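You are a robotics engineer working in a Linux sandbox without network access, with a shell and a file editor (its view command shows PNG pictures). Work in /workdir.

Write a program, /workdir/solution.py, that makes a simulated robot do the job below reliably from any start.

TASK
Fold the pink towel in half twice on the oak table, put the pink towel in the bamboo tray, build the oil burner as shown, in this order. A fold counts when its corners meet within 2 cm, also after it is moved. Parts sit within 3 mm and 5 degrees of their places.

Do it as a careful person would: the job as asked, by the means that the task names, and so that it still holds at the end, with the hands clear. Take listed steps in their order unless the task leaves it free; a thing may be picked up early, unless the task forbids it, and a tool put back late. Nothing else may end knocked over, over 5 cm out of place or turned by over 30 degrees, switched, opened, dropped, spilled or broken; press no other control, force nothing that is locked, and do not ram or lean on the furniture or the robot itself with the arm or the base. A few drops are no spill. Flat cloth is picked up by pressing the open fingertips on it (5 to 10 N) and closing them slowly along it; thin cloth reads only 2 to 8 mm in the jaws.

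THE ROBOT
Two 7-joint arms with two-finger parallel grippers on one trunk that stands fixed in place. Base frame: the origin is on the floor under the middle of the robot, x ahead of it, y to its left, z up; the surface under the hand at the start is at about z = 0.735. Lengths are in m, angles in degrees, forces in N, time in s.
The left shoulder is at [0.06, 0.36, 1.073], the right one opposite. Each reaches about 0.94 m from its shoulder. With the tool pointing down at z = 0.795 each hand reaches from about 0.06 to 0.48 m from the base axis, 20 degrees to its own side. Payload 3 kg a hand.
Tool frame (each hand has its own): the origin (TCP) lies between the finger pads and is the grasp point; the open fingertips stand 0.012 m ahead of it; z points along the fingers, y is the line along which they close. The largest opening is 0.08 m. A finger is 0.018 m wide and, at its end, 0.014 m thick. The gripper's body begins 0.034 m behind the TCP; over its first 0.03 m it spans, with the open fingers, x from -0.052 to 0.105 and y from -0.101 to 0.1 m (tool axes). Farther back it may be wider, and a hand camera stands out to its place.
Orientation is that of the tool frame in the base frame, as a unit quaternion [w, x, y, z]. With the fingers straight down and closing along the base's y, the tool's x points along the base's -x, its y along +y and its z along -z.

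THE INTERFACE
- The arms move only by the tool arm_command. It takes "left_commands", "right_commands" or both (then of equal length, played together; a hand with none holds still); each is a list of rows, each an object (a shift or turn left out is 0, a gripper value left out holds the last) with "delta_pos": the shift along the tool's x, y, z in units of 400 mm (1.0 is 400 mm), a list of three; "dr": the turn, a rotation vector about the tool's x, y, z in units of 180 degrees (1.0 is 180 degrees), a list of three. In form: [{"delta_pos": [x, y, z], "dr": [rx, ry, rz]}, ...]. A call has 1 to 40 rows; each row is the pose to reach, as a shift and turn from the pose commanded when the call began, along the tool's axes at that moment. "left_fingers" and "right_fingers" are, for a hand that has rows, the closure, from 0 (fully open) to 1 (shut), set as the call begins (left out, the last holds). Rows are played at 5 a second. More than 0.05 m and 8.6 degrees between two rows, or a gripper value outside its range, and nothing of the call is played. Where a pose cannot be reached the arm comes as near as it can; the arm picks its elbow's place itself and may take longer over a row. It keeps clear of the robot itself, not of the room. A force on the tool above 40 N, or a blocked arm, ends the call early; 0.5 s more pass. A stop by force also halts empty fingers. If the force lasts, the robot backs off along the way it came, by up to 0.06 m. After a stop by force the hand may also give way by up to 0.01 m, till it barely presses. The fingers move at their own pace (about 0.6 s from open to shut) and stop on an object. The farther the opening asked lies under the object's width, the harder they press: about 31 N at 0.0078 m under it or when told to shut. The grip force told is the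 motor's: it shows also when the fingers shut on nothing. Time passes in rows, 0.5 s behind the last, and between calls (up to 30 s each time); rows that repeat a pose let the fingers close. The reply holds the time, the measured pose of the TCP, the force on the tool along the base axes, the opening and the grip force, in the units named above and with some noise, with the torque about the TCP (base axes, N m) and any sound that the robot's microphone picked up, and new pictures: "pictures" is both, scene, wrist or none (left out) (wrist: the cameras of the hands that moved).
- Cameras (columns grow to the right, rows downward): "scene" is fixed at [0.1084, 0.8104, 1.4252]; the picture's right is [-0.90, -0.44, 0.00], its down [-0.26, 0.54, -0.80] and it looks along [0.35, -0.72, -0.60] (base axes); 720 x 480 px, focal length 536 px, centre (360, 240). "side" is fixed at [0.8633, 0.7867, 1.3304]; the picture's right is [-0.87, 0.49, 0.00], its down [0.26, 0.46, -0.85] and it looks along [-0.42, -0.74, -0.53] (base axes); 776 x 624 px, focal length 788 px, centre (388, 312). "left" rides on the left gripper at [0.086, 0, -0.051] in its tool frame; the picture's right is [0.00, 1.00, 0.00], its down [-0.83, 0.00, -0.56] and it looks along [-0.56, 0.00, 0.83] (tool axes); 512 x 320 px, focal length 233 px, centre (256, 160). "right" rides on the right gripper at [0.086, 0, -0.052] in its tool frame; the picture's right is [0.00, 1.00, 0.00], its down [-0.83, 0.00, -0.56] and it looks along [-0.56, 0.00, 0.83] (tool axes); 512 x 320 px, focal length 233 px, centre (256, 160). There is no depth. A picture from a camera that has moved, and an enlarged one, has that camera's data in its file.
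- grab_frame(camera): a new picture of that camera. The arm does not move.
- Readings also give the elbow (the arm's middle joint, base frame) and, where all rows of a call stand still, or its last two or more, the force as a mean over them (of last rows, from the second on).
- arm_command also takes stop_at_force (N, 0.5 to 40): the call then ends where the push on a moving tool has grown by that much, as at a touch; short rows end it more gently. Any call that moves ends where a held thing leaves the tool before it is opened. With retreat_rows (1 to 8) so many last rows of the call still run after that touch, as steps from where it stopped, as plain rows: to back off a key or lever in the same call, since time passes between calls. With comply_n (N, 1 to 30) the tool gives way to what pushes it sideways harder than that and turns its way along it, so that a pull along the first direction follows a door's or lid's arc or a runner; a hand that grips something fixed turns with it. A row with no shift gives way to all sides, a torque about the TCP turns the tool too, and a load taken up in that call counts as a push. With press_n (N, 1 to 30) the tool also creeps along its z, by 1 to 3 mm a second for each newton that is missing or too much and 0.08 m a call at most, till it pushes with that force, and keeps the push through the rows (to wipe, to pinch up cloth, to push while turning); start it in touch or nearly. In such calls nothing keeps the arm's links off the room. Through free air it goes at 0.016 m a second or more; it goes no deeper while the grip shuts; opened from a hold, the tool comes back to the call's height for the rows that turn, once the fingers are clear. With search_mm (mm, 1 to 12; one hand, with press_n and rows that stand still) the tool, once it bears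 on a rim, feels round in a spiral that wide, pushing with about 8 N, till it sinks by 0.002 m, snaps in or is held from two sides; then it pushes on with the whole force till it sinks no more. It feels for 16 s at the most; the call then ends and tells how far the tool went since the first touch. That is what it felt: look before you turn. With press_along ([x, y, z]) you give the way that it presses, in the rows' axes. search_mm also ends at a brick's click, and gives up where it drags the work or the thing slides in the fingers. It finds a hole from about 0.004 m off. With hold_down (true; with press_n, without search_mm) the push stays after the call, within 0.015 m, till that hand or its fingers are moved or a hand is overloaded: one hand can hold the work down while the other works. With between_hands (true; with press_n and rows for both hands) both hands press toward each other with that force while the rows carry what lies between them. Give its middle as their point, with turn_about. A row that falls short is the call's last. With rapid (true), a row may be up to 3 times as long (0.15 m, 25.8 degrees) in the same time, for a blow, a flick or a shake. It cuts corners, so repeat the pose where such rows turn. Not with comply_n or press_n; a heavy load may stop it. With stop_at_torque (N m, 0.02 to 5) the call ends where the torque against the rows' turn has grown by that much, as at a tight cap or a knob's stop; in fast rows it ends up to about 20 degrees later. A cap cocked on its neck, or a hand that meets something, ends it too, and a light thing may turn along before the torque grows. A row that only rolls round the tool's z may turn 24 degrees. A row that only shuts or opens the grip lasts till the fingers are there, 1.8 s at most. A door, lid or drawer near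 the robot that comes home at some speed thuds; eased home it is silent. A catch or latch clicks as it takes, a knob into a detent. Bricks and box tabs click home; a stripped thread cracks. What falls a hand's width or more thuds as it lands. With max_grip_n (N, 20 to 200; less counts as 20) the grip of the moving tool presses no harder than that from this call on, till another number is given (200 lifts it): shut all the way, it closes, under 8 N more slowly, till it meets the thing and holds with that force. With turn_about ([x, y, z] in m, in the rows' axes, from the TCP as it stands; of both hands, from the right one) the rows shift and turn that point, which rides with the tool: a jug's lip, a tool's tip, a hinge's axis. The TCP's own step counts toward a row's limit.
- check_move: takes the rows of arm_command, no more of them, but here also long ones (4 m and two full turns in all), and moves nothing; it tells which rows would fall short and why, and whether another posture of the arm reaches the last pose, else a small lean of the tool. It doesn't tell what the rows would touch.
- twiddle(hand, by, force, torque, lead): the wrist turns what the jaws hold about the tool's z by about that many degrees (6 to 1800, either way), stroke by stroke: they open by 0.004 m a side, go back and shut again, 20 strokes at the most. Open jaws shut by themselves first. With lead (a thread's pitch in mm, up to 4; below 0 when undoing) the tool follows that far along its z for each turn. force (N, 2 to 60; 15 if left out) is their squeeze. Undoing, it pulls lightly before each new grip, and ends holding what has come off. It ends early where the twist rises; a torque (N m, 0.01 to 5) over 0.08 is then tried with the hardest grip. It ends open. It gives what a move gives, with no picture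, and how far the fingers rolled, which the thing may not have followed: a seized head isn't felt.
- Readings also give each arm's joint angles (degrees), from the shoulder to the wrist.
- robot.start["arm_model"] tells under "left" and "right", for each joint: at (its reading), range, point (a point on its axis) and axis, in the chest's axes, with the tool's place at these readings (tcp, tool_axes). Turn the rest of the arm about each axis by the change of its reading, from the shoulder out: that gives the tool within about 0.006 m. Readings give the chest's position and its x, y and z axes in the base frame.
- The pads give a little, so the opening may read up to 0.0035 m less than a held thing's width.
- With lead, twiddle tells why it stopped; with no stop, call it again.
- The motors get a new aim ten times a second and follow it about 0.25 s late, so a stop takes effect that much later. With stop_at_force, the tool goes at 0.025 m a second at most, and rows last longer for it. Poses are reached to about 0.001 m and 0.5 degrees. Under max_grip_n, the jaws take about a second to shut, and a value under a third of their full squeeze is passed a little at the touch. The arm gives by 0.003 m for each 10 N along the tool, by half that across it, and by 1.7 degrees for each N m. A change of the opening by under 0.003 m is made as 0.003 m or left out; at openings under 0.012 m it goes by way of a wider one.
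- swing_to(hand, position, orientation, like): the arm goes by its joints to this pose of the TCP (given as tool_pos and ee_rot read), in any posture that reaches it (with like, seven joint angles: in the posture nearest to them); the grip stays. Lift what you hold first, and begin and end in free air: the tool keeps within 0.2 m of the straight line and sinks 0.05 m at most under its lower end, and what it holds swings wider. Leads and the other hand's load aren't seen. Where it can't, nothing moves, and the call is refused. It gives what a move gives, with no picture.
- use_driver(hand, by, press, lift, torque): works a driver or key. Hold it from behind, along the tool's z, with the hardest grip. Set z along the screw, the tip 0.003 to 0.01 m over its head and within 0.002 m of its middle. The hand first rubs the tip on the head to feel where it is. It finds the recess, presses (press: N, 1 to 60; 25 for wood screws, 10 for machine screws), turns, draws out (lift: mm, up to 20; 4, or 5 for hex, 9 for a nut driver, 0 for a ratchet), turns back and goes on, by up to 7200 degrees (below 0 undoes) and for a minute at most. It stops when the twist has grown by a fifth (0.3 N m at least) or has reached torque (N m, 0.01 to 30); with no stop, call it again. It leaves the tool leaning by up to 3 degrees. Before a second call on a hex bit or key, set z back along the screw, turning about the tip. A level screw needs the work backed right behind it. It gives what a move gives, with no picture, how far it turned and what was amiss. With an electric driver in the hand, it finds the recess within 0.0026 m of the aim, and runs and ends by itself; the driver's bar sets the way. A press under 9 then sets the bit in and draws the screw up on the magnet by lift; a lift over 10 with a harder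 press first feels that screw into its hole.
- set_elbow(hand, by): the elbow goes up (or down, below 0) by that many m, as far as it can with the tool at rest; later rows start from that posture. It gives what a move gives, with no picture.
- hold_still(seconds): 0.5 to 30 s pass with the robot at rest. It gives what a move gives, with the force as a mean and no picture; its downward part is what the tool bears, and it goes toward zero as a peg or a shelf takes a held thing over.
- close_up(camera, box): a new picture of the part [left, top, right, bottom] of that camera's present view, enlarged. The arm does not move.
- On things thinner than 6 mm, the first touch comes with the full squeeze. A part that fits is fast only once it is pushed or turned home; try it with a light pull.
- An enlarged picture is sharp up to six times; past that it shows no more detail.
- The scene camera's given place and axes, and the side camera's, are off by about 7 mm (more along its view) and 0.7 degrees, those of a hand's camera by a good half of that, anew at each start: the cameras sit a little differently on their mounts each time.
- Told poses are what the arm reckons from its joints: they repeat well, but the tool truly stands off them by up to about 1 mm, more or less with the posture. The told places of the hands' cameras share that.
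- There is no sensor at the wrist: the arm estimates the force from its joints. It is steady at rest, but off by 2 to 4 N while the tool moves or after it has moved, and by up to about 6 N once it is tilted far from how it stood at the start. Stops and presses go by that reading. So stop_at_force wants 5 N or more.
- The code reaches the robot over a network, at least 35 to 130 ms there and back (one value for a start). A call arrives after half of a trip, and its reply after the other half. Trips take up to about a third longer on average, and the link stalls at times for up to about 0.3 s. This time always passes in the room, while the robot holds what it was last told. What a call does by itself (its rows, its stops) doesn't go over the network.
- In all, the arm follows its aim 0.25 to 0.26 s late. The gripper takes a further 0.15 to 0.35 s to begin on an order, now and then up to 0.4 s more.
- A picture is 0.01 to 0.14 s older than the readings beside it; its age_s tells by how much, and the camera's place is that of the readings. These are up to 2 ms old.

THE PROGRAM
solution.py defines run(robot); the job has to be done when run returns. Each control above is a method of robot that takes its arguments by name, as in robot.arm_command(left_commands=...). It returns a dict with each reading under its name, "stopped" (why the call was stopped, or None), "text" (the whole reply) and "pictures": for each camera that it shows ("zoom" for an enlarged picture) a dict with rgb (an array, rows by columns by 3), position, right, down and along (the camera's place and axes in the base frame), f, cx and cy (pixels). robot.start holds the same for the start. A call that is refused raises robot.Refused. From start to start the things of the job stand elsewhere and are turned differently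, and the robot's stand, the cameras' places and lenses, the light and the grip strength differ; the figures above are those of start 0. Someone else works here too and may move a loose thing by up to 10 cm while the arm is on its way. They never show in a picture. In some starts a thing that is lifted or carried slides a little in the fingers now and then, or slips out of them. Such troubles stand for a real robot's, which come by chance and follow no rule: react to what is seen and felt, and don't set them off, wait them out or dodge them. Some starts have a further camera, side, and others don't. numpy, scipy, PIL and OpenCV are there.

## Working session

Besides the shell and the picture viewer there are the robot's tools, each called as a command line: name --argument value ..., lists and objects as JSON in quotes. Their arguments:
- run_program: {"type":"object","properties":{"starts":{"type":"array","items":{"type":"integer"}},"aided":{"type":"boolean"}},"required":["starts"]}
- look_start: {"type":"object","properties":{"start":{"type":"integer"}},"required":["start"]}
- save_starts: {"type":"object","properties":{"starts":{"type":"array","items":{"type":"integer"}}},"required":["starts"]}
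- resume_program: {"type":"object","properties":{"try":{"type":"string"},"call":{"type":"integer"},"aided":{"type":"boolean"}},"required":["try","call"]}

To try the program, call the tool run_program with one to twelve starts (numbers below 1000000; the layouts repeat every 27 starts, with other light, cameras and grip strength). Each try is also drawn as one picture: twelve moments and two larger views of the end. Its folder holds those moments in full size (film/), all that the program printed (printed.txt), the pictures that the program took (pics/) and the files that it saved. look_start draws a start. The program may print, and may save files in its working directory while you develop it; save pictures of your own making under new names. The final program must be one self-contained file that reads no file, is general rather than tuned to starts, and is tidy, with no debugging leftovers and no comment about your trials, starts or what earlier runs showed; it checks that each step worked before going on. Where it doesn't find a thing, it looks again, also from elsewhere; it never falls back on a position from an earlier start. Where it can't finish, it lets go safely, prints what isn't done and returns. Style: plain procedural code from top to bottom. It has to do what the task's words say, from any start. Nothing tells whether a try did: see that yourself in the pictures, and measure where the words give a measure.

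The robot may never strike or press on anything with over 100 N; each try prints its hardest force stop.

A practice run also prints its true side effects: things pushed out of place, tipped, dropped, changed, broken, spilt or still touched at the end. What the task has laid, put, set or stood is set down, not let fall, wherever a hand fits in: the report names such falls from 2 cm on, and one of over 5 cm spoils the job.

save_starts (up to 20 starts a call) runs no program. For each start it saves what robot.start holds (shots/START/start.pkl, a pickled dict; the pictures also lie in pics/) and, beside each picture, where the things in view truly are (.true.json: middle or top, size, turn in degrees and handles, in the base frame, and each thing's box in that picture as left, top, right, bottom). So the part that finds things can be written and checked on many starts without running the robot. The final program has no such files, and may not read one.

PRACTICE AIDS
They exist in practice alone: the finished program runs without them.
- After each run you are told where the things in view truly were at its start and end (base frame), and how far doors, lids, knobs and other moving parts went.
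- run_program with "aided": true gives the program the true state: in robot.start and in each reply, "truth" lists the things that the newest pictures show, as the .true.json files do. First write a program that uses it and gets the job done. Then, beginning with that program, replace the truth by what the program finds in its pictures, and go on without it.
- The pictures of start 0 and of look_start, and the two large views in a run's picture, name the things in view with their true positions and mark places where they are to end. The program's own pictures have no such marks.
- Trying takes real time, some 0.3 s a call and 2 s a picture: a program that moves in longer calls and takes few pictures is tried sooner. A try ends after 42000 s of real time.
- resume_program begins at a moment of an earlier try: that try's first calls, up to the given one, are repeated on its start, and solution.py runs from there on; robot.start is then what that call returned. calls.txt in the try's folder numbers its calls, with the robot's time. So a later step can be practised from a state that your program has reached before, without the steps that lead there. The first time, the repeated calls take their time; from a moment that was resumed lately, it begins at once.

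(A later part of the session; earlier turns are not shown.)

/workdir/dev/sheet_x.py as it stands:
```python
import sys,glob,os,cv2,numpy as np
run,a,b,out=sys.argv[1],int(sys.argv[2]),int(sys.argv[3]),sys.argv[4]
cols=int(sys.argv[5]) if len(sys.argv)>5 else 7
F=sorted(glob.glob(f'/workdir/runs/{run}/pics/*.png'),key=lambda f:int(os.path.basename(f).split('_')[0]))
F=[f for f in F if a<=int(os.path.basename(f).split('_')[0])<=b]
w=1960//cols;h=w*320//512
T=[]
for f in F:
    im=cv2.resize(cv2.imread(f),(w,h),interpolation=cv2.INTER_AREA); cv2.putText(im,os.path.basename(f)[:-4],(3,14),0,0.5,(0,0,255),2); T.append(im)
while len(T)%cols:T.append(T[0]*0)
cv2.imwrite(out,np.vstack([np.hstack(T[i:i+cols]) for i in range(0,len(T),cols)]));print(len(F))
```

run_program --starts '[256,257,258,259,260,261,262,263,264,265]'

```text
start 256: the program ran to its end; ended at 486 s after 261 calls; force stops 1, the hardest at 40 N; side effects: none; picture: runs/094_start256/film.png
truly, at the start (base frame, m): pink towel middle [0.66, -0.145, 0.753], its own corners [[0.641, -0.077, 0.738], [0.547, -0.199, 0.738], [0.773, -0.227, 0.739], [0.696, -0.009, 0.738]], 35% lying open; oak table top [0.785, -0.09, 0.735], turned -90.0 degrees; bamboo tray top [0.645, -0.435, 0.74], turned -90.0 degrees; burner base middle [0.729, 0.251, 0.746], turned -87.0 degrees; unlit tealight middle [0.527, 0.056, 0.743], turned -152.0 degrees; burner chimney middle [0.715, 0.432, 0.769], turned -150.0 degrees; oil dish middle [0.466, 0.2, 0.745], turned 27.0 degrees; geranium oil bottle middle [0.552, 0.298, 0.769], turned 139.0 degrees; geranium oil bottle middle [0.478, 0.28, 0.765], turned 111.0 degrees; bamboo tray middle [0.645, -0.435, 0.745], turned -90.0 degrees; oil burner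 leaflet middle [0.973, -0.213, 0.868], turned -81.0 degrees; burner parts tray middle [0.651, 0.257, 0.739], turned -87.0 degrees
truly, at the end (base frame, m): pink towel middle [0.654, -0.425, 0.752], its own corners [[0.734, -0.509, 0.761], [0.734, -0.508, 0.743], [0.742, -0.507, 0.75], [0.742, -0.507, 0.756]], 26% lying open; oak table top [0.785, -0.09, 0.735], turned -90.0 degrees; bamboo tray top [0.645, -0.435, 0.74], turned -90.0 degrees; burner base middle [0.73, 0.256, 0.746], turned -87.0 degrees; unlit tealight middle [0.729, 0.255, 0.755], turned -132.0 degrees; burner chimney middle [0.73, 0.255, 0.781], turned -150.0 degrees; oil dish middle [0.73, 0.255, 0.818], turned 92.0 degrees; geranium oil bottle middle [0.733, 0.196, 0.777], turned 109.0 degrees; geranium oil bottle middle [0.726, 0.316, 0.777], turned 78.0 degrees; bamboo tray middle [0.645, -0.435, 0.745], turned -90.0 degrees; till cash drawer middle [0.24, 0.685, 0.956], slid to 0.0 (shut 0.0, open 0.3); burner parts tray middle [0.651, 0.257, 0.739], turned -87.0 degrees; face scrub tube middle [0.714, -0.862, 1.125], turned -179.0 degrees
truly, parts that move: till cash drawer slides from 0 (shut) to 300 (open) mm: 0 at the start, 0 to 0 on the way, 0 at the end

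start 257: the program ran to its end; ended at 2790 s after 1314 calls; force stops 4, the hardest at 52 N; side effects: none; picture: runs/094_start257/film.png
truly, at the start (base frame, m): pink towel middle [0.593, 0.059, 0.754], its own corners [[0.547, 0.117, 0.738], [0.511, -0.035, 0.738], [0.724, 0.027, 0.74], [0.595, 0.181, 0.751]], 32% lying open; oak table top [0.635, 0.06, 0.735], turned -90.0 degrees; bamboo tray top [0.495, -0.285, 0.74], turned -90.0 degrees; burner base middle [0.618, 0.281, 0.746], turned -89.0 degrees; unlit tealight middle [0.499, 0.272, 0.747], turned 32.0 degrees; burner chimney middle [0.516, 0.343, 0.773], turned -89.0 degrees; oil dish middle [0.338, 0.194, 0.745], turned 5.0 degrees; geranium oil bottle middle [0.365, 0.315, 0.765], turned 80.0 degrees; geranium oil bottle middle [0.386, 0.573, 0.765], turned -41.0 degrees; burner parts tray middle [0.54, 0.289, 0.739], turned -89.0 degrees; bamboo tray middle [0.495, -0.285, 0.745], turned -90.0 degrees
truly, at the end (base frame, m): pink towel middle [0.512, -0.262, 0.751], its own corners [[0.595, -0.337, 0.764], [0.596, -0.334, 0.743], [0.605, -0.342, 0.748], [0.605, -0.34, 0.757]], 26% lying open; oak table top [0.635, 0.06, 0.735], turned -90.0 degrees; bamboo tray top [0.502, -0.269, 0.74], turned -92.0 degrees; burner base middle [0.636, 0.283, 0.746], turned -84.0 degrees; unlit tealight middle [0.636, 0.284, 0.755], turned 57.0 degrees; burner chimney middle [0.636, 0.284, 0.781], turned -85.0 degrees; oil dish middle [0.636, 0.284, 0.818], turned 45.0 degrees; geranium oil bottle middle [0.642, 0.224, 0.777], turned 62.0 degrees; geranium oil bottle middle [0.63, 0.343, 0.777], turned -11.0 degrees; face scrub tube middle [0.647, -0.71, 1.125], turned -179.0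 degrees; day cream jar middle [0.349, -0.722, 1.077], turned -179.0 degrees; face scrub tube middle [0.476, -0.773, 1.125], turned 178.0 degrees; face scrub tube middle [0.726, -0.71, 1.125], turned 179.0 degrees; day cream jar middle [0.257, -0.725, 1.077], turned -61.0 degrees; face scrub tube middle [0.728, -0.772, 1.125], turned -178.0 degrees; rose toner bottle middle [0.508, -0.713, 0.832], turned 167.0 degrees
truly, parts that move: till cash key slides from 0 (shut) to 2 (open) mm: -0 at the start, -0 to -0 on the way, -0 at the end

start 258: the program ran to its end; ended at 441 s after 239 calls; force stops 2, the hardest at 48 N; side effects: none; picture: runs/094_start258/film.png
truly, at the start (base frame, m): pink towel middle [0.628, -0.097, 0.754], its own corners [[0.618, -0.024, 0.738], [0.508, -0.133, 0.738], [0.723, -0.196, 0.739], [0.734, 0.018, 0.739]], 34% lying open; oak table top [0.735, -0.04, 0.735], turned -90.0 degrees; bamboo tray top [0.595, -0.385, 0.74], turned -90.0 degrees; burner base middle [0.719, 0.21, 0.746], turned -115.0 degrees; unlit tealight middle [0.65, 0.241, 0.747], turned -100.0 degrees; burner chimney middle [0.478, 0.502, 0.769], turned 103.0 degrees; oil dish middle [0.51, 0.043, 0.745], turned -36.0 degrees; geranium oil bottle middle [0.438, 0.323, 0.765], turned 140.0 degrees; geranium oil bottle middle [0.672, 0.51, 0.765], turned -151.0 degrees; burner parts tray middle [0.653, 0.252, 0.739], turned -115.0 degrees; bamboo tray middle [0.595, -0.385, 0.745], turned -90.0 degrees
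truly, at the end (base frame, m): pink towel middle [0.602, -0.389, 0.752], its own corners [[0.705, -0.45, 0.753], [0.707, -0.45, 0.746], [0.69, -0.455, 0.743], [0.693, -0.457, 0.764]], 27% lying open; oak table top [0.735, -0.04, 0.735], turned -90.0 degrees; bamboo tray top [0.595, -0.385, 0.74], turned -90.0 degrees; burner base middle [0.723, 0.215, 0.746], turned -115.0 degrees; unlit tealight middle [0.722, 0.215, 0.755], turned -100.0 degrees; burner chimney middle [0.723, 0.215, 0.781], turned 113.0 degrees; oil dish middle [0.723, 0.216, 0.818], turned -76.0 degrees; geranium oil bottle middle [0.697, 0.161, 0.777], turned 80.0 degrees; geranium oil bottle middle [0.748, 0.27, 0.777], turned 148.0 degrees; till cash key middle [0.309, 0.687, 1.074], slid to -0.0 (shut 0.0, open 0.002); till void key middle [0.309, 0.756, 1.096], slid to -0.0 (shut 0.0, open 0.002); bamboo tray middle [0.595, -0.385, 0.745], turned -90.0 degrees; face scrub tube middle [0.664, -0.812, 1.125], turned -179.0 degrees; day cream jar middle [0.357, -0.825, 1.077], turned -61.0 degrees; face scrub tube middle [0.747, -0.81, 1.125], turned -179.0 degrees; face scrub tube middle [0.576, -0.873, 1.125], turned 178.0 degrees
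truly, parts that move: till cash key slides from 0 (shut) to 2 (open) mm: -0 at the start, -0 to -0 on the way, -0 at the end; till void key slides from 0 (shut) to 2 (open) mm: -0 at the start, -0 to -0 on the way, -0 at the end; till cash drawer slides from 0 (shut) to 300 (open) mm: 0 at the start, 0 to 0 on the way, 0 at the end

start 259: the program ran to its end; ended at 1133 s after 552 calls; force stops 4, the hardest at 54 N; side effects: none; picture: runs/094_start259/film.png
truly, at the start (base frame, m): pink towel middle [0.591, -0.156, 0.753], its own corners [[0.556, -0.091, 0.738], [0.495, -0.235, 0.738], [0.723, -0.213, 0.739], [0.623, -0.021, 0.74]], 33% lying open; oak table top [0.685, -0.09, 0.735], turned -90.0 degrees; bamboo tray top [0.545, -0.435, 0.74], turned -90.0 degrees; burner base middle [0.714, 0.289, 0.746], turned -115.0 degrees; unlit tealight middle [0.564, 0.286, 0.747], turned 138.0 degrees; burner chimney middle [0.442, 0.022, 0.769], turned -174.0 degrees; oil dish middle [0.643, 0.341, 0.749], turned -117.0 degrees; geranium oil bottle middle [0.444, 0.391, 0.765], turned 10.0 degrees; geranium oil bottle middle [0.644, 0.433, 0.769], turned 162.0 degrees; burner parts tray middle [0.648, 0.332, 0.739], turned -115.0 degrees; bamboo tray middle [0.545, -0.435, 0.745], turned -90.0 degrees; oil burner leaflet middle [0.89, -0.062, 0.868], turned -94.0 degrees
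truly, at the end (base frame, m): pink towel middle [0.552, -0.425, 0.752], its own corners [[0.627, -0.506, 0.762], [0.634, -0.507, 0.743], [0.64, -0.505, 0.747], [0.641, -0.507, 0.753]], 26% lying open; oak table top [0.685, -0.09, 0.735], turned -90.0 degrees; bamboo tray top [0.545, -0.435, 0.74], turned -90.0 degrees; burner base middle [0.714, 0.29, 0.746], turned -115.0 degrees; unlit tealight middle [0.714, 0.29, 0.755], turned 38.0 degrees; burner chimney middle [0.715, 0.29, 0.781], turned -174.0 degrees; oil dish middle [0.714, 0.29, 0.818], turned 4.0 degrees; geranium oil bottle middle [0.689, 0.236, 0.777], turned -50.0 degrees; geranium oil bottle middle [0.74, 0.344, 0.777], turned 102.0 degrees; bamboo tray middle [0.545, -0.435, 0.745], turned -90.0 degrees; burner parts tray middle [0.648, 0.332, 0.739], turned -115.0 degrees; face scrub tube middle [0.614, -0.862, 1.125], turned -179.0 degrees; day cream jar middle [0.399, -0.872, 1.077], turned -179.0 degrees; face scrub tube middle [0.697, -0.86, 1.125], turned -179.0 degrees
truly, parts that move: till cash drawer slides from 0 (shut) to 300 (open) mm: 0 at the start, 0 to 0 on the way, 0 at the end

start 260: the program ran to its end; ended at 568 s after 292 calls; force stops 3, the hardest at 45 N; side effects: ob oil0 broken; spilled 15 ml or g; something was spilt; picture: runs/094_start260/film.png
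truly, at the start (base frame, m): pink towel middle [0.54, -0.086, 0.754], its own corners [[0.5, -0.027, 0.738], [0.451, -0.173, 0.738], [0.673, -0.125, 0.739], [0.537, 0.054, 0.739]], 34% lying open; oak table top [0.685, -0.09, 0.735], turned -90.0 degrees; bamboo tray top [0.545, -0.435, 0.74], turned -90.0 degrees; burner base middle [0.613, 0.245, 0.746], turned -90.0 degrees; unlit tealight middle [0.519, 0.125, 0.743], turned -59.0 degrees; burner chimney middle [0.448, 0.308, 0.773], turned 38.0 degrees; oil dish middle [0.456, 0.449, 0.745], turned -140.0 degrees; geranium oil bottle middle [0.506, 0.231, 0.769], turned -164.0 degrees; geranium oil bottle middle [0.4, 0.045, 0.765], turned 172.0 degrees; burner parts tray middle [0.535, 0.255, 0.739], turned -90.0 degrees; bamboo tray middle [0.545, -0.435, 0.745], turned -90.0 degrees; oil burner leaflet middle [0.853, -0.162, 0.868], turned -98.0 degrees
truly, at the end (base frame, m): pink towel middle [0.552, -0.424, 0.751], its own corners [[0.629, -0.503, 0.768], [0.638, -0.5, 0.743], [0.642, -0.499, 0.748], [0.645, -0.502, 0.761]], 26% lying open; oak table top [0.685, -0.09, 0.735], turned -90.0 degrees; bamboo tray top [0.545, -0.435, 0.74], turned -90.0 degrees; burner base middle [0.613, 0.245, 0.746], turned -90.0 degrees; unlit tealight middle [0.612, 0.245, 0.755], turned 11.0 degrees; burner chimney middle [0.612, 0.245, 0.781], turned 38.0 degrees; oil dish middle [0.515, 0.393, 0.746], turned -175.0 degrees; geranium oil bottle middle [-15.631, 8.964, -60.005], turned 141.0 degrees; geranium oil bottle middle [0.724, 0.27, 0.765], turned 172.0 degrees; till cash key middle [0.259, 0.637, 1.074], slid to -0.0 (shut 0.0, open 0.002); bamboo tray middle [0.545, -0.435, 0.745], turned -90.0 degrees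; face scrub tube middle [0.614, -0.862, 1.125], turned -179.0 degrees; burner parts tray middle [0.535, 0.255, 0.739], turned -90.0 degrees
truly, parts that move: till cash drawer slides from 0 (shut) to 300 (open) mm: 0 at the start, 0 to 0 on the way, 0 at the end; till cash key slides from 0 (shut) to 2 (open) mm: -0 at the start, -0 to -0 on the way, -0 at the end
Not done: building the oil burner. Reason: not all parts of the oil burner were found

start 261: the program ran to its end; ended at 783 s after 385 calls; force stops 0; side effects: none; picture: runs/094_start261/film.png
truly, at the start (base frame, m): pink towel middle [0.491, -0.026, 0.754], its own corners [[0.48, 0.047, 0.738], [0.373, -0.065, 0.738], [0.592, -0.12, 0.739], [0.566, 0.093, 0.741]], 34% lying open; oak table top [0.585, -0.04, 0.735], turned -90.0 degrees; bamboo tray top [0.445, -0.385, 0.74], turned -90.0 degrees; burner base middle [0.491, 0.273, 0.746], turned -91.0 degrees; unlit tealight middle [0.351, 0.224, 0.747], turned -77.0 degrees; burner chimney middle [0.618, 0.307, 0.769], turned -2.0 degrees; oil dish middle [0.405, 0.345, 0.749], turned 10.0 degrees; geranium oil bottle middle [0.361, 0.505, 0.765], turned 18.0 degrees; geranium oil bottle middle [0.467, 0.487, 0.765], turned -25.0 degrees; burner parts tray middle [0.413, 0.284, 0.739], turned -91.0 degrees; oil burner leaflet middle [0.787, -0.032, 0.868], turned -96.0 degrees; bamboo tray middle [0.445, -0.385, 0.745], turned -90.0 degrees
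truly, at the end (base frame, m): pink towel middle [0.453, -0.372, 0.751], its own corners [[0.541, -0.454, 0.755], [0.537, -0.456, 0.75], [0.532, -0.456, 0.744], [0.526, -0.459, 0.761]], 26% lying open; oak table top [0.585, -0.04, 0.735], turned -90.0 degrees; bamboo tray top [0.445, -0.385, 0.74], turned -90.0 degrees; burner base middle [0.491, 0.272, 0.746], turned -91.0 degrees; unlit tealight middle [0.491, 0.273, 0.755], turned -37.0 degrees; burner chimney middle [0.491, 0.273, 0.781], turned -2.0 degrees; oil dish middle [0.492, 0.273, 0.818], turned 1.0 degrees; geranium oil bottle middle [0.491, 0.333, 0.777], turned 28.0 degrees; geranium oil bottle middle [0.49, 0.212, 0.777], turned -55.0 degrees; face scrub tube middle [0.514, -0.812, 1.125], turned -179.0 degrees; face scrub tube middle [0.597, -0.81, 1.125], turned -179.0 degrees; bamboo tray middle [0.445, -0.385, 0.745], turned -90.0 degrees; face scrub tube middle [0.675, -0.811, 1.125], turned 179.0 degrees; face scrub tube middle [0.512, -0.871, 1.125], turned -178.0 degrees; burner parts tray middle [0.413, 0.284, 0.739], turned -91.0 degrees; face scrub tube middle [0.596, -0.873, 1.125], turned 178.0 degrees
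truly, parts that move: till cash key slides from 0 (shut) to 2 (open) mm: -0 at the start, -0 to -0 on the way, -0 at the end; till void key slides from 0 (shut) to 2 (open) mm: -0 at the start, -0 to -0 on the way, -0 at the end

start 262: the program ran to its end; ended at 842 s after 431 calls; force stops 0; side effects: none; picture: runs/094_start262/film.png
truly, at the start (base frame, m): pink towel middle [0.52, -0.092, 0.754], its own corners [[0.53, -0.027, 0.738], [0.396, -0.103, 0.738], [0.601, -0.217, 0.739], [0.639, 0.007, 0.739]], 34% lying open; oak table top [0.635, -0.04, 0.735], turned -90.0 degrees; bamboo tray top [0.495, -0.385, 0.74], turned -90.0 degrees; burner base middle [0.62, 0.311, 0.746], turned -100.0 degrees; unlit tealight middle [0.347, 0.127, 0.743], turned 78.0 degrees; burner chimney middle [0.533, 0.393, 0.773], turned -100.0 degrees; oil dish middle [0.321, 0.236, 0.745], turned -32.0 degrees; geranium oil bottle middle [0.349, 0.37, 0.765], turned -32.0 degrees; geranium oil bottle middle [0.467, 0.343, 0.769], turned 41.0 degrees; burner parts tray middle [0.545, 0.335, 0.739], turned -100.0 degrees; till cash key middle [0.209, 0.687, 1.074], slid to -0.0 (shut 0.0, open 0.002)
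truly, at the end (base frame, m): pink towel middle [0.508, -0.373, 0.752], its own corners [[0.587, -0.453, 0.763], [0.587, -0.454, 0.744], [0.596, -0.452, 0.746], [0.6, -0.454, 0.753]], 26% lying open; oak table top [0.635, -0.04, 0.735], turned -90.0 degrees; bamboo tray top [0.495, -0.385, 0.74], turned -90.0 degrees; burner base middle [0.619, 0.313, 0.746], turned -100.0 degrees; unlit tealight middle [0.619, 0.312, 0.755], turned 118.0 degrees; burner chimney middle [0.619, 0.313, 0.781], turned -120.0 degrees; oil dish middle [0.619, 0.313, 0.818], turned -2.0 degrees; geranium oil bottle middle [0.609, 0.254, 0.777], turned -72.0 degrees; geranium oil bottle middle [0.629, 0.372, 0.777], turned 0.0 degrees; face scrub tube middle [0.564, -0.812, 1.125], turned -179.0 degrees; bamboo tray middle [0.495, -0.385, 0.745], turned -90.0 degrees; face scrub tube middle [0.647, -0.81, 1.125], turned -179.0 degrees; burner parts tray middle [0.545, 0.335, 0.739], turned -100.0 degrees; till cash key middle [0.209, 0.687, 1.074], slid to -0.0 (shut 0.0, open 0.002); day cream jar middle [0.349, -0.823, 1.077], turned -179.0 degrees; face scrub tube middle [0.725, -0.811, 1.125], turned 179.0 degrees
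truly, parts that move: till cash key slides from 0 (shut) to 2 (open) mm: -0 at the start, -0 to -0 on the way, -0 at the end

start 263: the program ran to its end; ended at 1033 s after 537 calls; force stops 2, the hardest at 53 N; side effects: none; picture: runs/094_start263/film.png
truly, at the start (base frame, m): pink towel middle [0.635, -0.102, 0.755], its own corners [[0.605, -0.029, 0.738], [0.527, -0.165, 0.738], [0.751, -0.173, 0.739], [0.705, 0.039, 0.739]], 35% lying open; oak table top [0.685, -0.09, 0.735], turned -90.0 degrees; bamboo tray top [0.545, -0.435, 0.74], turned -90.0 degrees; burner base middle [0.664, 0.292, 0.746], turned -79.0 degrees; unlit tealight middle [0.384, 0.362, 0.743], turned -60.0 degrees; burner chimney middle [0.503, 0.218, 0.773], turned -156.0 degrees; oil dish middle [0.546, 0.064, 0.745], turned -70.0 degrees; geranium oil bottle middle [0.536, 0.478, 0.765], turned 102.0 degrees; geranium oil bottle middle [0.385, 0.227, 0.765], turned 17.0 degrees; burner parts tray middle [0.586, 0.287, 0.739], turned -79.0 degrees; oil burner leaflet middle [0.864, -0.154, 0.868], turned -74.0 degrees; bamboo tray middle [0.545, -0.435, 0.745], turned -90.0 degrees
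truly, at the end (base frame, m): pink towel middle [0.554, -0.427, 0.751], its own corners [[0.635, -0.507, 0.762], [0.634, -0.504, 0.743], [0.646, -0.503, 0.747], [0.651, -0.505, 0.752]], 27% lying open; oak table top [0.685, -0.09, 0.735], turned -90.0 degrees; bamboo tray top [0.544, -0.436, 0.74], turned -90.0 degrees; burner base middle [0.662, 0.293, 0.746], turned -77.0 degrees; unlit tealight middle [0.661, 0.293, 0.755], turned -88.0 degrees; burner chimney middle [0.662, 0.294, 0.781], turned -158.0 degrees; oil dish middle [0.662, 0.294, 0.818], turned -15.0 degrees; geranium oil bottle middle [0.648, 0.352, 0.777], turned 89.0 degrees; geranium oil bottle middle [0.675, 0.235, 0.777], turned -1.0 degrees; bamboo tray middle [0.544, -0.436, 0.745], turned -90.0 degrees; burner parts tray middle [0.586, 0.287, 0.739], turned -79.0 degrees
truly, parts that move: till cash drawer slides from 0 (shut) to 300 (open) mm: 0 at the start, 0 to 0 on the way, 0 at the end

start 264: the program ran to its end; ended at 995 s after 519 calls; force stops 5, the hardest at 64 N; side effects: none; picture: runs/094_start264/film.png
truly, at the start (base frame, m): pink towel middle [0.523, -0.049, 0.754], its own corners [[0.513, 0.021, 0.738], [0.406, -0.089, 0.738], [0.625, -0.142, 0.74], [0.582, 0.078, 0.739]], 34% lying open; oak table top [0.635, -0.09, 0.735], turned -90.0 degrees; bamboo tray top [0.495, -0.435, 0.74], turned -90.0 degrees; burner base middle [0.563, 0.245, 0.746], turned -90.0 degrees; unlit tealight middle [0.548, 0.437, 0.743], turned -107.0 degrees; burner chimney middle [0.463, 0.31, 0.773], turned -90.0 degrees; oil dish middle [0.424, 0.449, 0.745], turned 74.0 degrees; geranium oil bottle middle [0.332, 0.094, 0.765], turned 130.0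 degrees; geranium oil bottle middle [0.674, 0.238, 0.765], turned -30.0 degrees; burner parts tray middle [0.485, 0.255, 0.739], turned -90.0 degrees; oil burner leaflet middle [0.813, -0.058, 0.868], turned -75.0 degrees; bamboo tray middle [0.495, -0.435, 0.745], turned -90.0 degrees
truly, at the end (base frame, m): pink towel middle [0.506, -0.422, 0.754], its own corners [[0.569, -0.497, 0.743], [0.59, -0.515, 0.766], [0.602, -0.501, 0.745], [0.577, -0.5, 0.75]], 27% lying open; oak table top [0.635, -0.09, 0.735], turned -90.0 degrees; bamboo tray top [0.495, -0.435, 0.74], turned -90.0 degrees; burner base middle [0.563, 0.245, 0.746], turned -90.0 degrees; unlit tealight middle [0.563, 0.245, 0.755], turned -57.0 degrees; burner chimney middle [0.563, 0.245, 0.781], turned -90.0 degrees; oil dish middle [0.563, 0.245, 0.818], turned 104.0 degrees; geranium oil bottle middle [0.563, 0.306, 0.777], turned 99.0 degrees; geranium oil bottle middle [0.563, 0.185, 0.777], turned -70.0 degrees; till cash key middle [0.209, 0.637, 1.074], slid to -0.0 (shut 0.0, open 0.002); bamboo tray middle [0.495, -0.435, 0.745], turned -90.0 degrees; burner parts tray middle [0.485, 0.255, 0.739], turned -90.0 degrees
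truly, parts that move: till cash key slides from 0 (shut) to 2 (open) mm: -0 at the start, -0 to -0 on the way, -0 at the end

start 265: the program ran to its end; ended at 552 s after 290 calls; force stops 1, the hardest at 40 N; side effects: none; picture: runs/094_start265/film.png
truly, at the start (base frame, m): pink towel middle [0.675, -0.143, 0.754], its own corners [[0.661, -0.074, 0.738], [0.558, -0.188, 0.738], [0.779, -0.231, 0.738], [0.744, -0.019, 0.74]], 34% lying open; oak table top [0.785, -0.09, 0.735], turned -90.0 degrees; bamboo tray top [0.645, -0.435, 0.74], turned -90.0 degrees; burner base middle [0.729, 0.193, 0.746], turned -86.0 degrees; unlit tealight middle [0.477, 0.133, 0.743], turned -18.0 degrees; burner chimney middle [0.58, 0.115, 0.773], turned -64.0 degrees; oil dish middle [0.64, 0.442, 0.745], turned 7.0 degrees; geranium oil bottle middle [0.656, 0.141, 0.769], turned 72.0 degrees; geranium oil bottle middle [0.589, 0.364, 0.765], turned 4.0 degrees; burner parts tray middle [0.651, 0.198, 0.739], turned -86.0 degrees; bamboo tray middle [0.645, -0.435, 0.745], turned -90.0 degrees
truly, at the end (base frame, m): pink towel middle [0.653, -0.425, 0.751], its own corners [[0.732, -0.504, 0.763], [0.737, -0.504, 0.743], [0.747, -0.501, 0.751], [0.743, -0.505, 0.757]], 26% lying open; oak table top [0.785, -0.09, 0.735], turned -90.0 degrees; bamboo tray top [0.645, -0.435, 0.74], turned -90.0 degrees; burner base middle [0.729, 0.194, 0.746], turned -86.0 degrees; unlit tealight middle [0.729, 0.194, 0.755], turned -47.0 degrees; burner chimney middle [0.729, 0.194, 0.781], turned -65.0 degrees; oil dish middle [0.73, 0.194, 0.818], turned -73.0 degrees; geranium oil bottle middle [0.734, 0.134, 0.777], turned 32.0 degrees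; geranium oil bottle middle [0.725, 0.254, 0.777], turned -26.0 degrees; bamboo tray middle [0.645, -0.435, 0.745], turned -90.0 degrees; till cash drawer middle [0.24, 0.685, 0.956], slid to 0.0 (shut 0.0, open 0.3)
truly, parts that move: till cash drawer slides from 0 (shut) to 300 (open) mm: 0 at the start, 0 to 0 on the way, 0 at the end
```

```bash
cd /workdir && cp solution.py tmp/final_094.py; python3 dev/sheet_x.py 094_start260 225 330 tmp/m260.png 6; ls runs/094_start264/pics | grep right.png | sort -n | tail -n 5 | tr '\n' ' '; python3 - <<'E'
import glob,cv2,numpy as np,os
F=sorted(glob.glob('/workdir/runs/094_start264/pics/*_right.png'),key=lambda f:int(os.path.basename(f).split('_')[0]))[-4:]
T=[cv2.resize(cv2.imread(f),(896,560),interpolation=cv2.INTER_CUBIC) for f in F]
cv2.imwrite('/workdir/tmp/m264.png',np.vstack([np.hstack(T[:2]),np.hstack(T[2:])]))
E
tail -n 45 runs/094_start260/calls.txt | awk '{printf "%s %s %s | ", $1,$2,$4}'
```

```text
28
466_right.png 468_right.png 470_right.png 485_right.png 487_right.png 248 479.8 arm_command | 249 479.9 grab_frame | 250 480.7 arm_command | 251 482.9 arm_command | 252 483.0 grab_frame | 253 484.8 arm_command | 254 487.7 arm_command | 255 487.8 grab_frame | 256 489.1 arm_command | 257 492.3 arm_command | 258 493.7 arm_command | 259 494.9 arm_command | 260 497.6 arm_command | 261 497.7 grab_frame | 262 502.0 arm_command | 263 502.1 grab_frame | 264 503.0 arm_command | 265 505.2 arm_command | 266 505.3 grab_frame | 267 507.3 arm_command | 268 510.2 arm_command | 269 511.4 arm_command | 270 512.5 arm_command | 271 515.6 arm_command | 272 515.6 grab_frame | 273 517.3 arm_command | 274 517.3 grab_frame | 275 519.8 arm_command | 276 519.9 grab_frame | 277 521.6 arm_command | 278 521.7 grab_frame | 279 535.8 arm_command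 | 280 535.9 grab_frame | 281 537.5 arm_command | 282 537.6 grab_frame | 283 540.2 arm_command | 284 540.3 grab_frame | 285 542.3 arm_command | 286 542.4 grab_frame | 287 560.9 arm_command | 288 562.0 arm_command | 289 562.8 arm_command | 290 564.0 arm_command | 291 566.5 arm_command | 292 567.5 arm_command | 
```

View /workdir/tmp/m260.png

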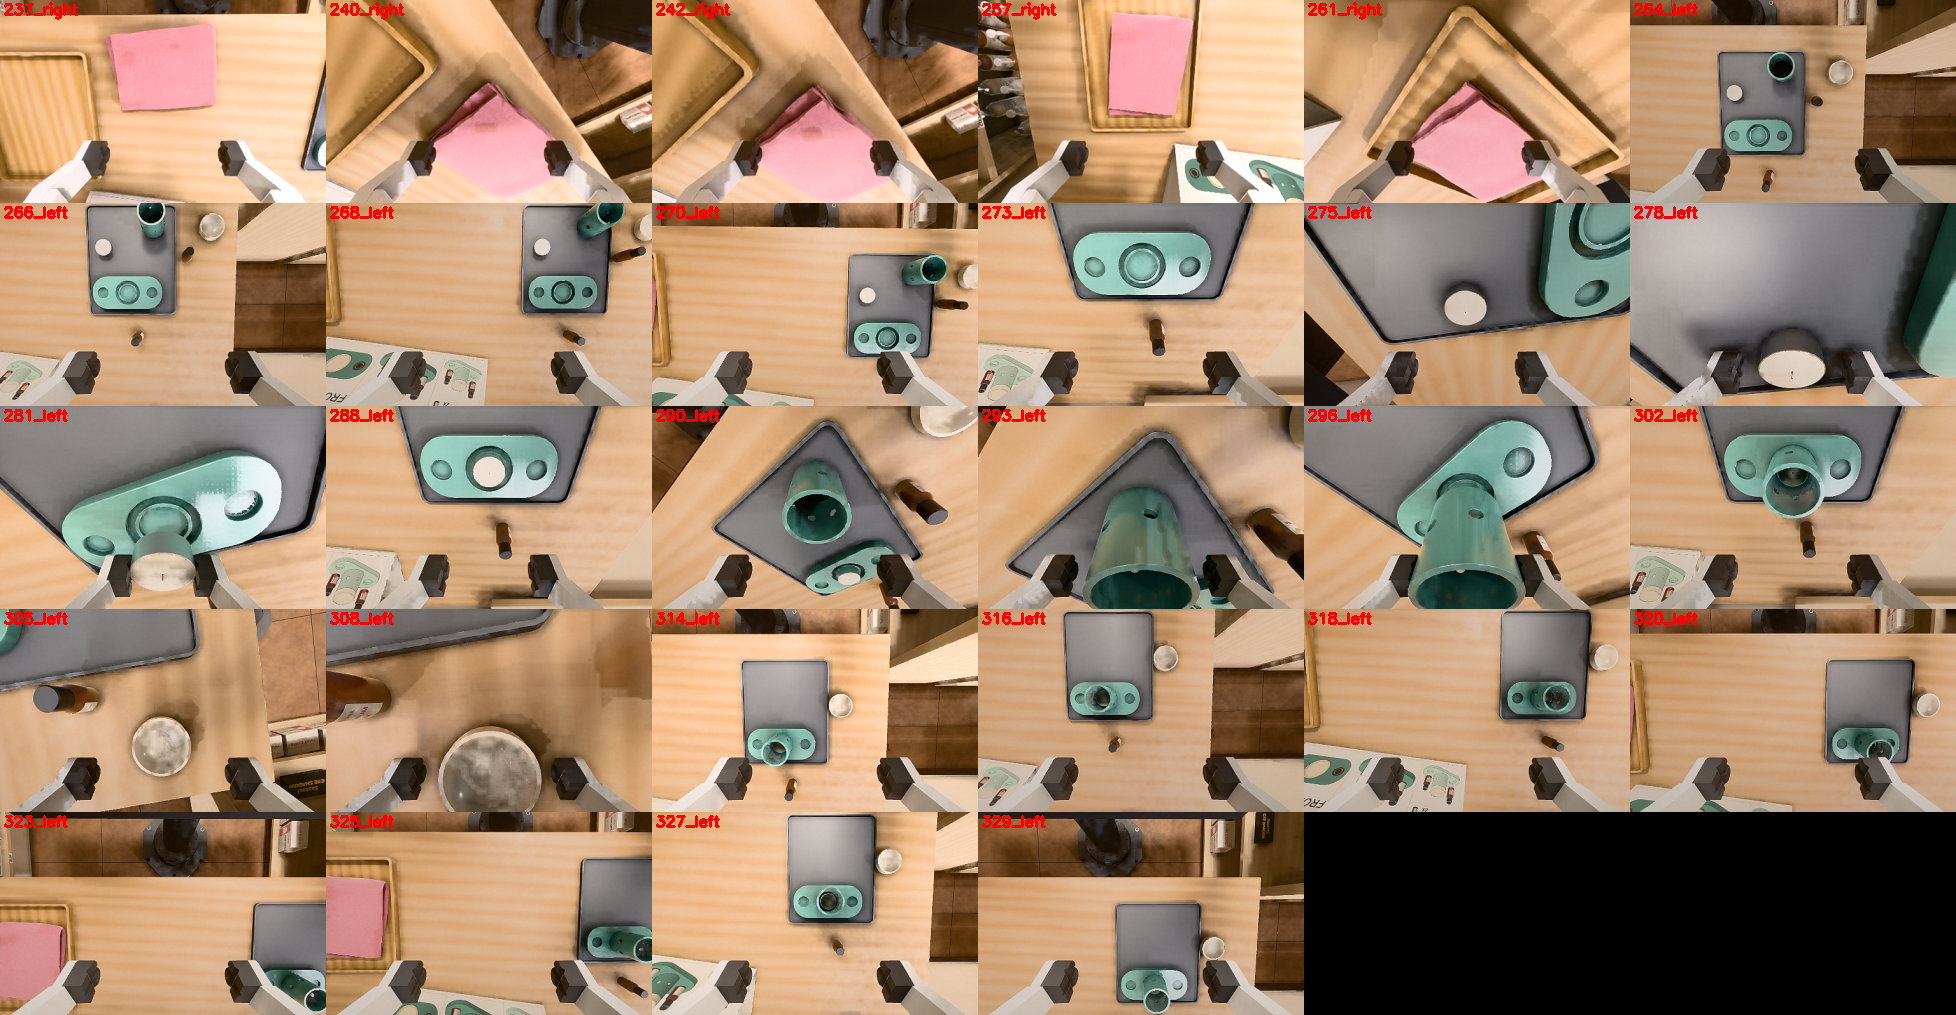

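View /workdir/tmp/m264.png

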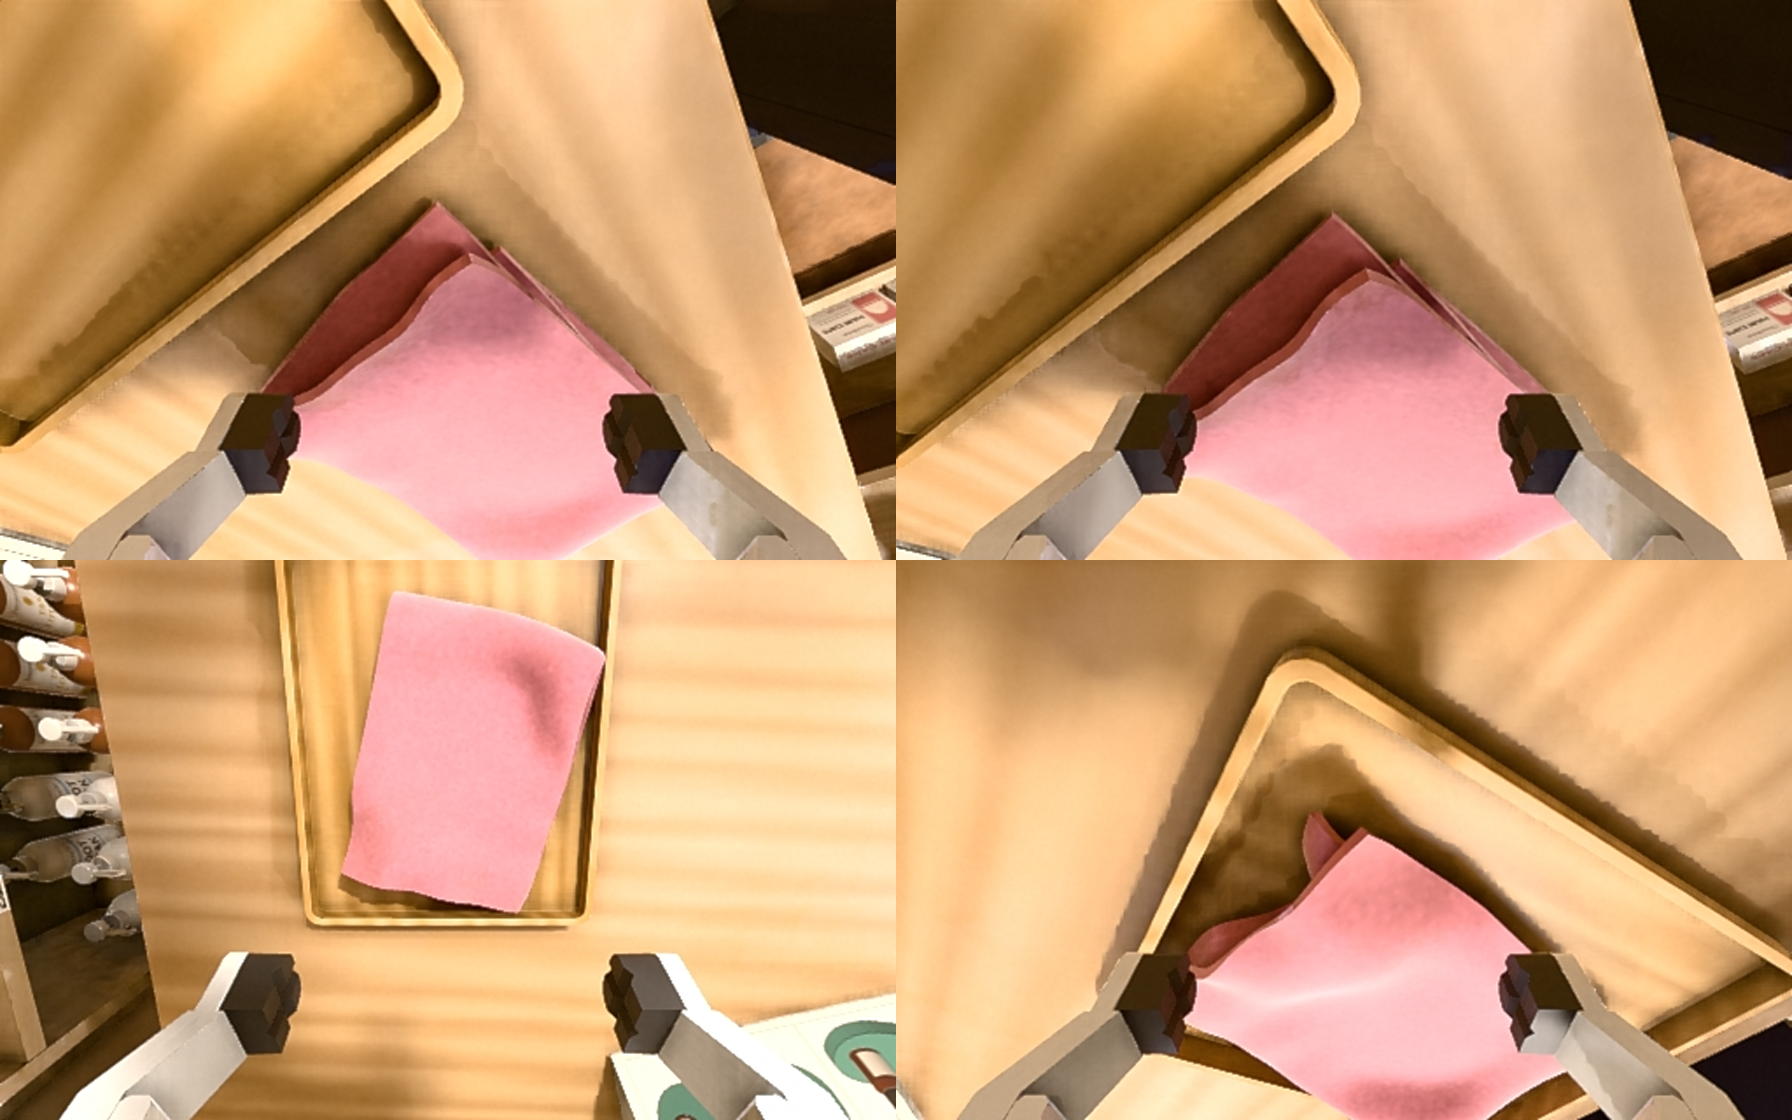

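```bash
cd /workdir && cmp solution.py runs/094_start265/solution.py && echo "same as tested"; python3 dev/lint.py solution.py | grep -v "unused local"; grep -nE "truth|open\(|pickle|imwrite|DEV|print\(" solution.py
```

```text
same as tested
unused []
longest 139
1840:        print('Not done: ' + '; '.join(to_do) + '. Reason:', trouble)
```

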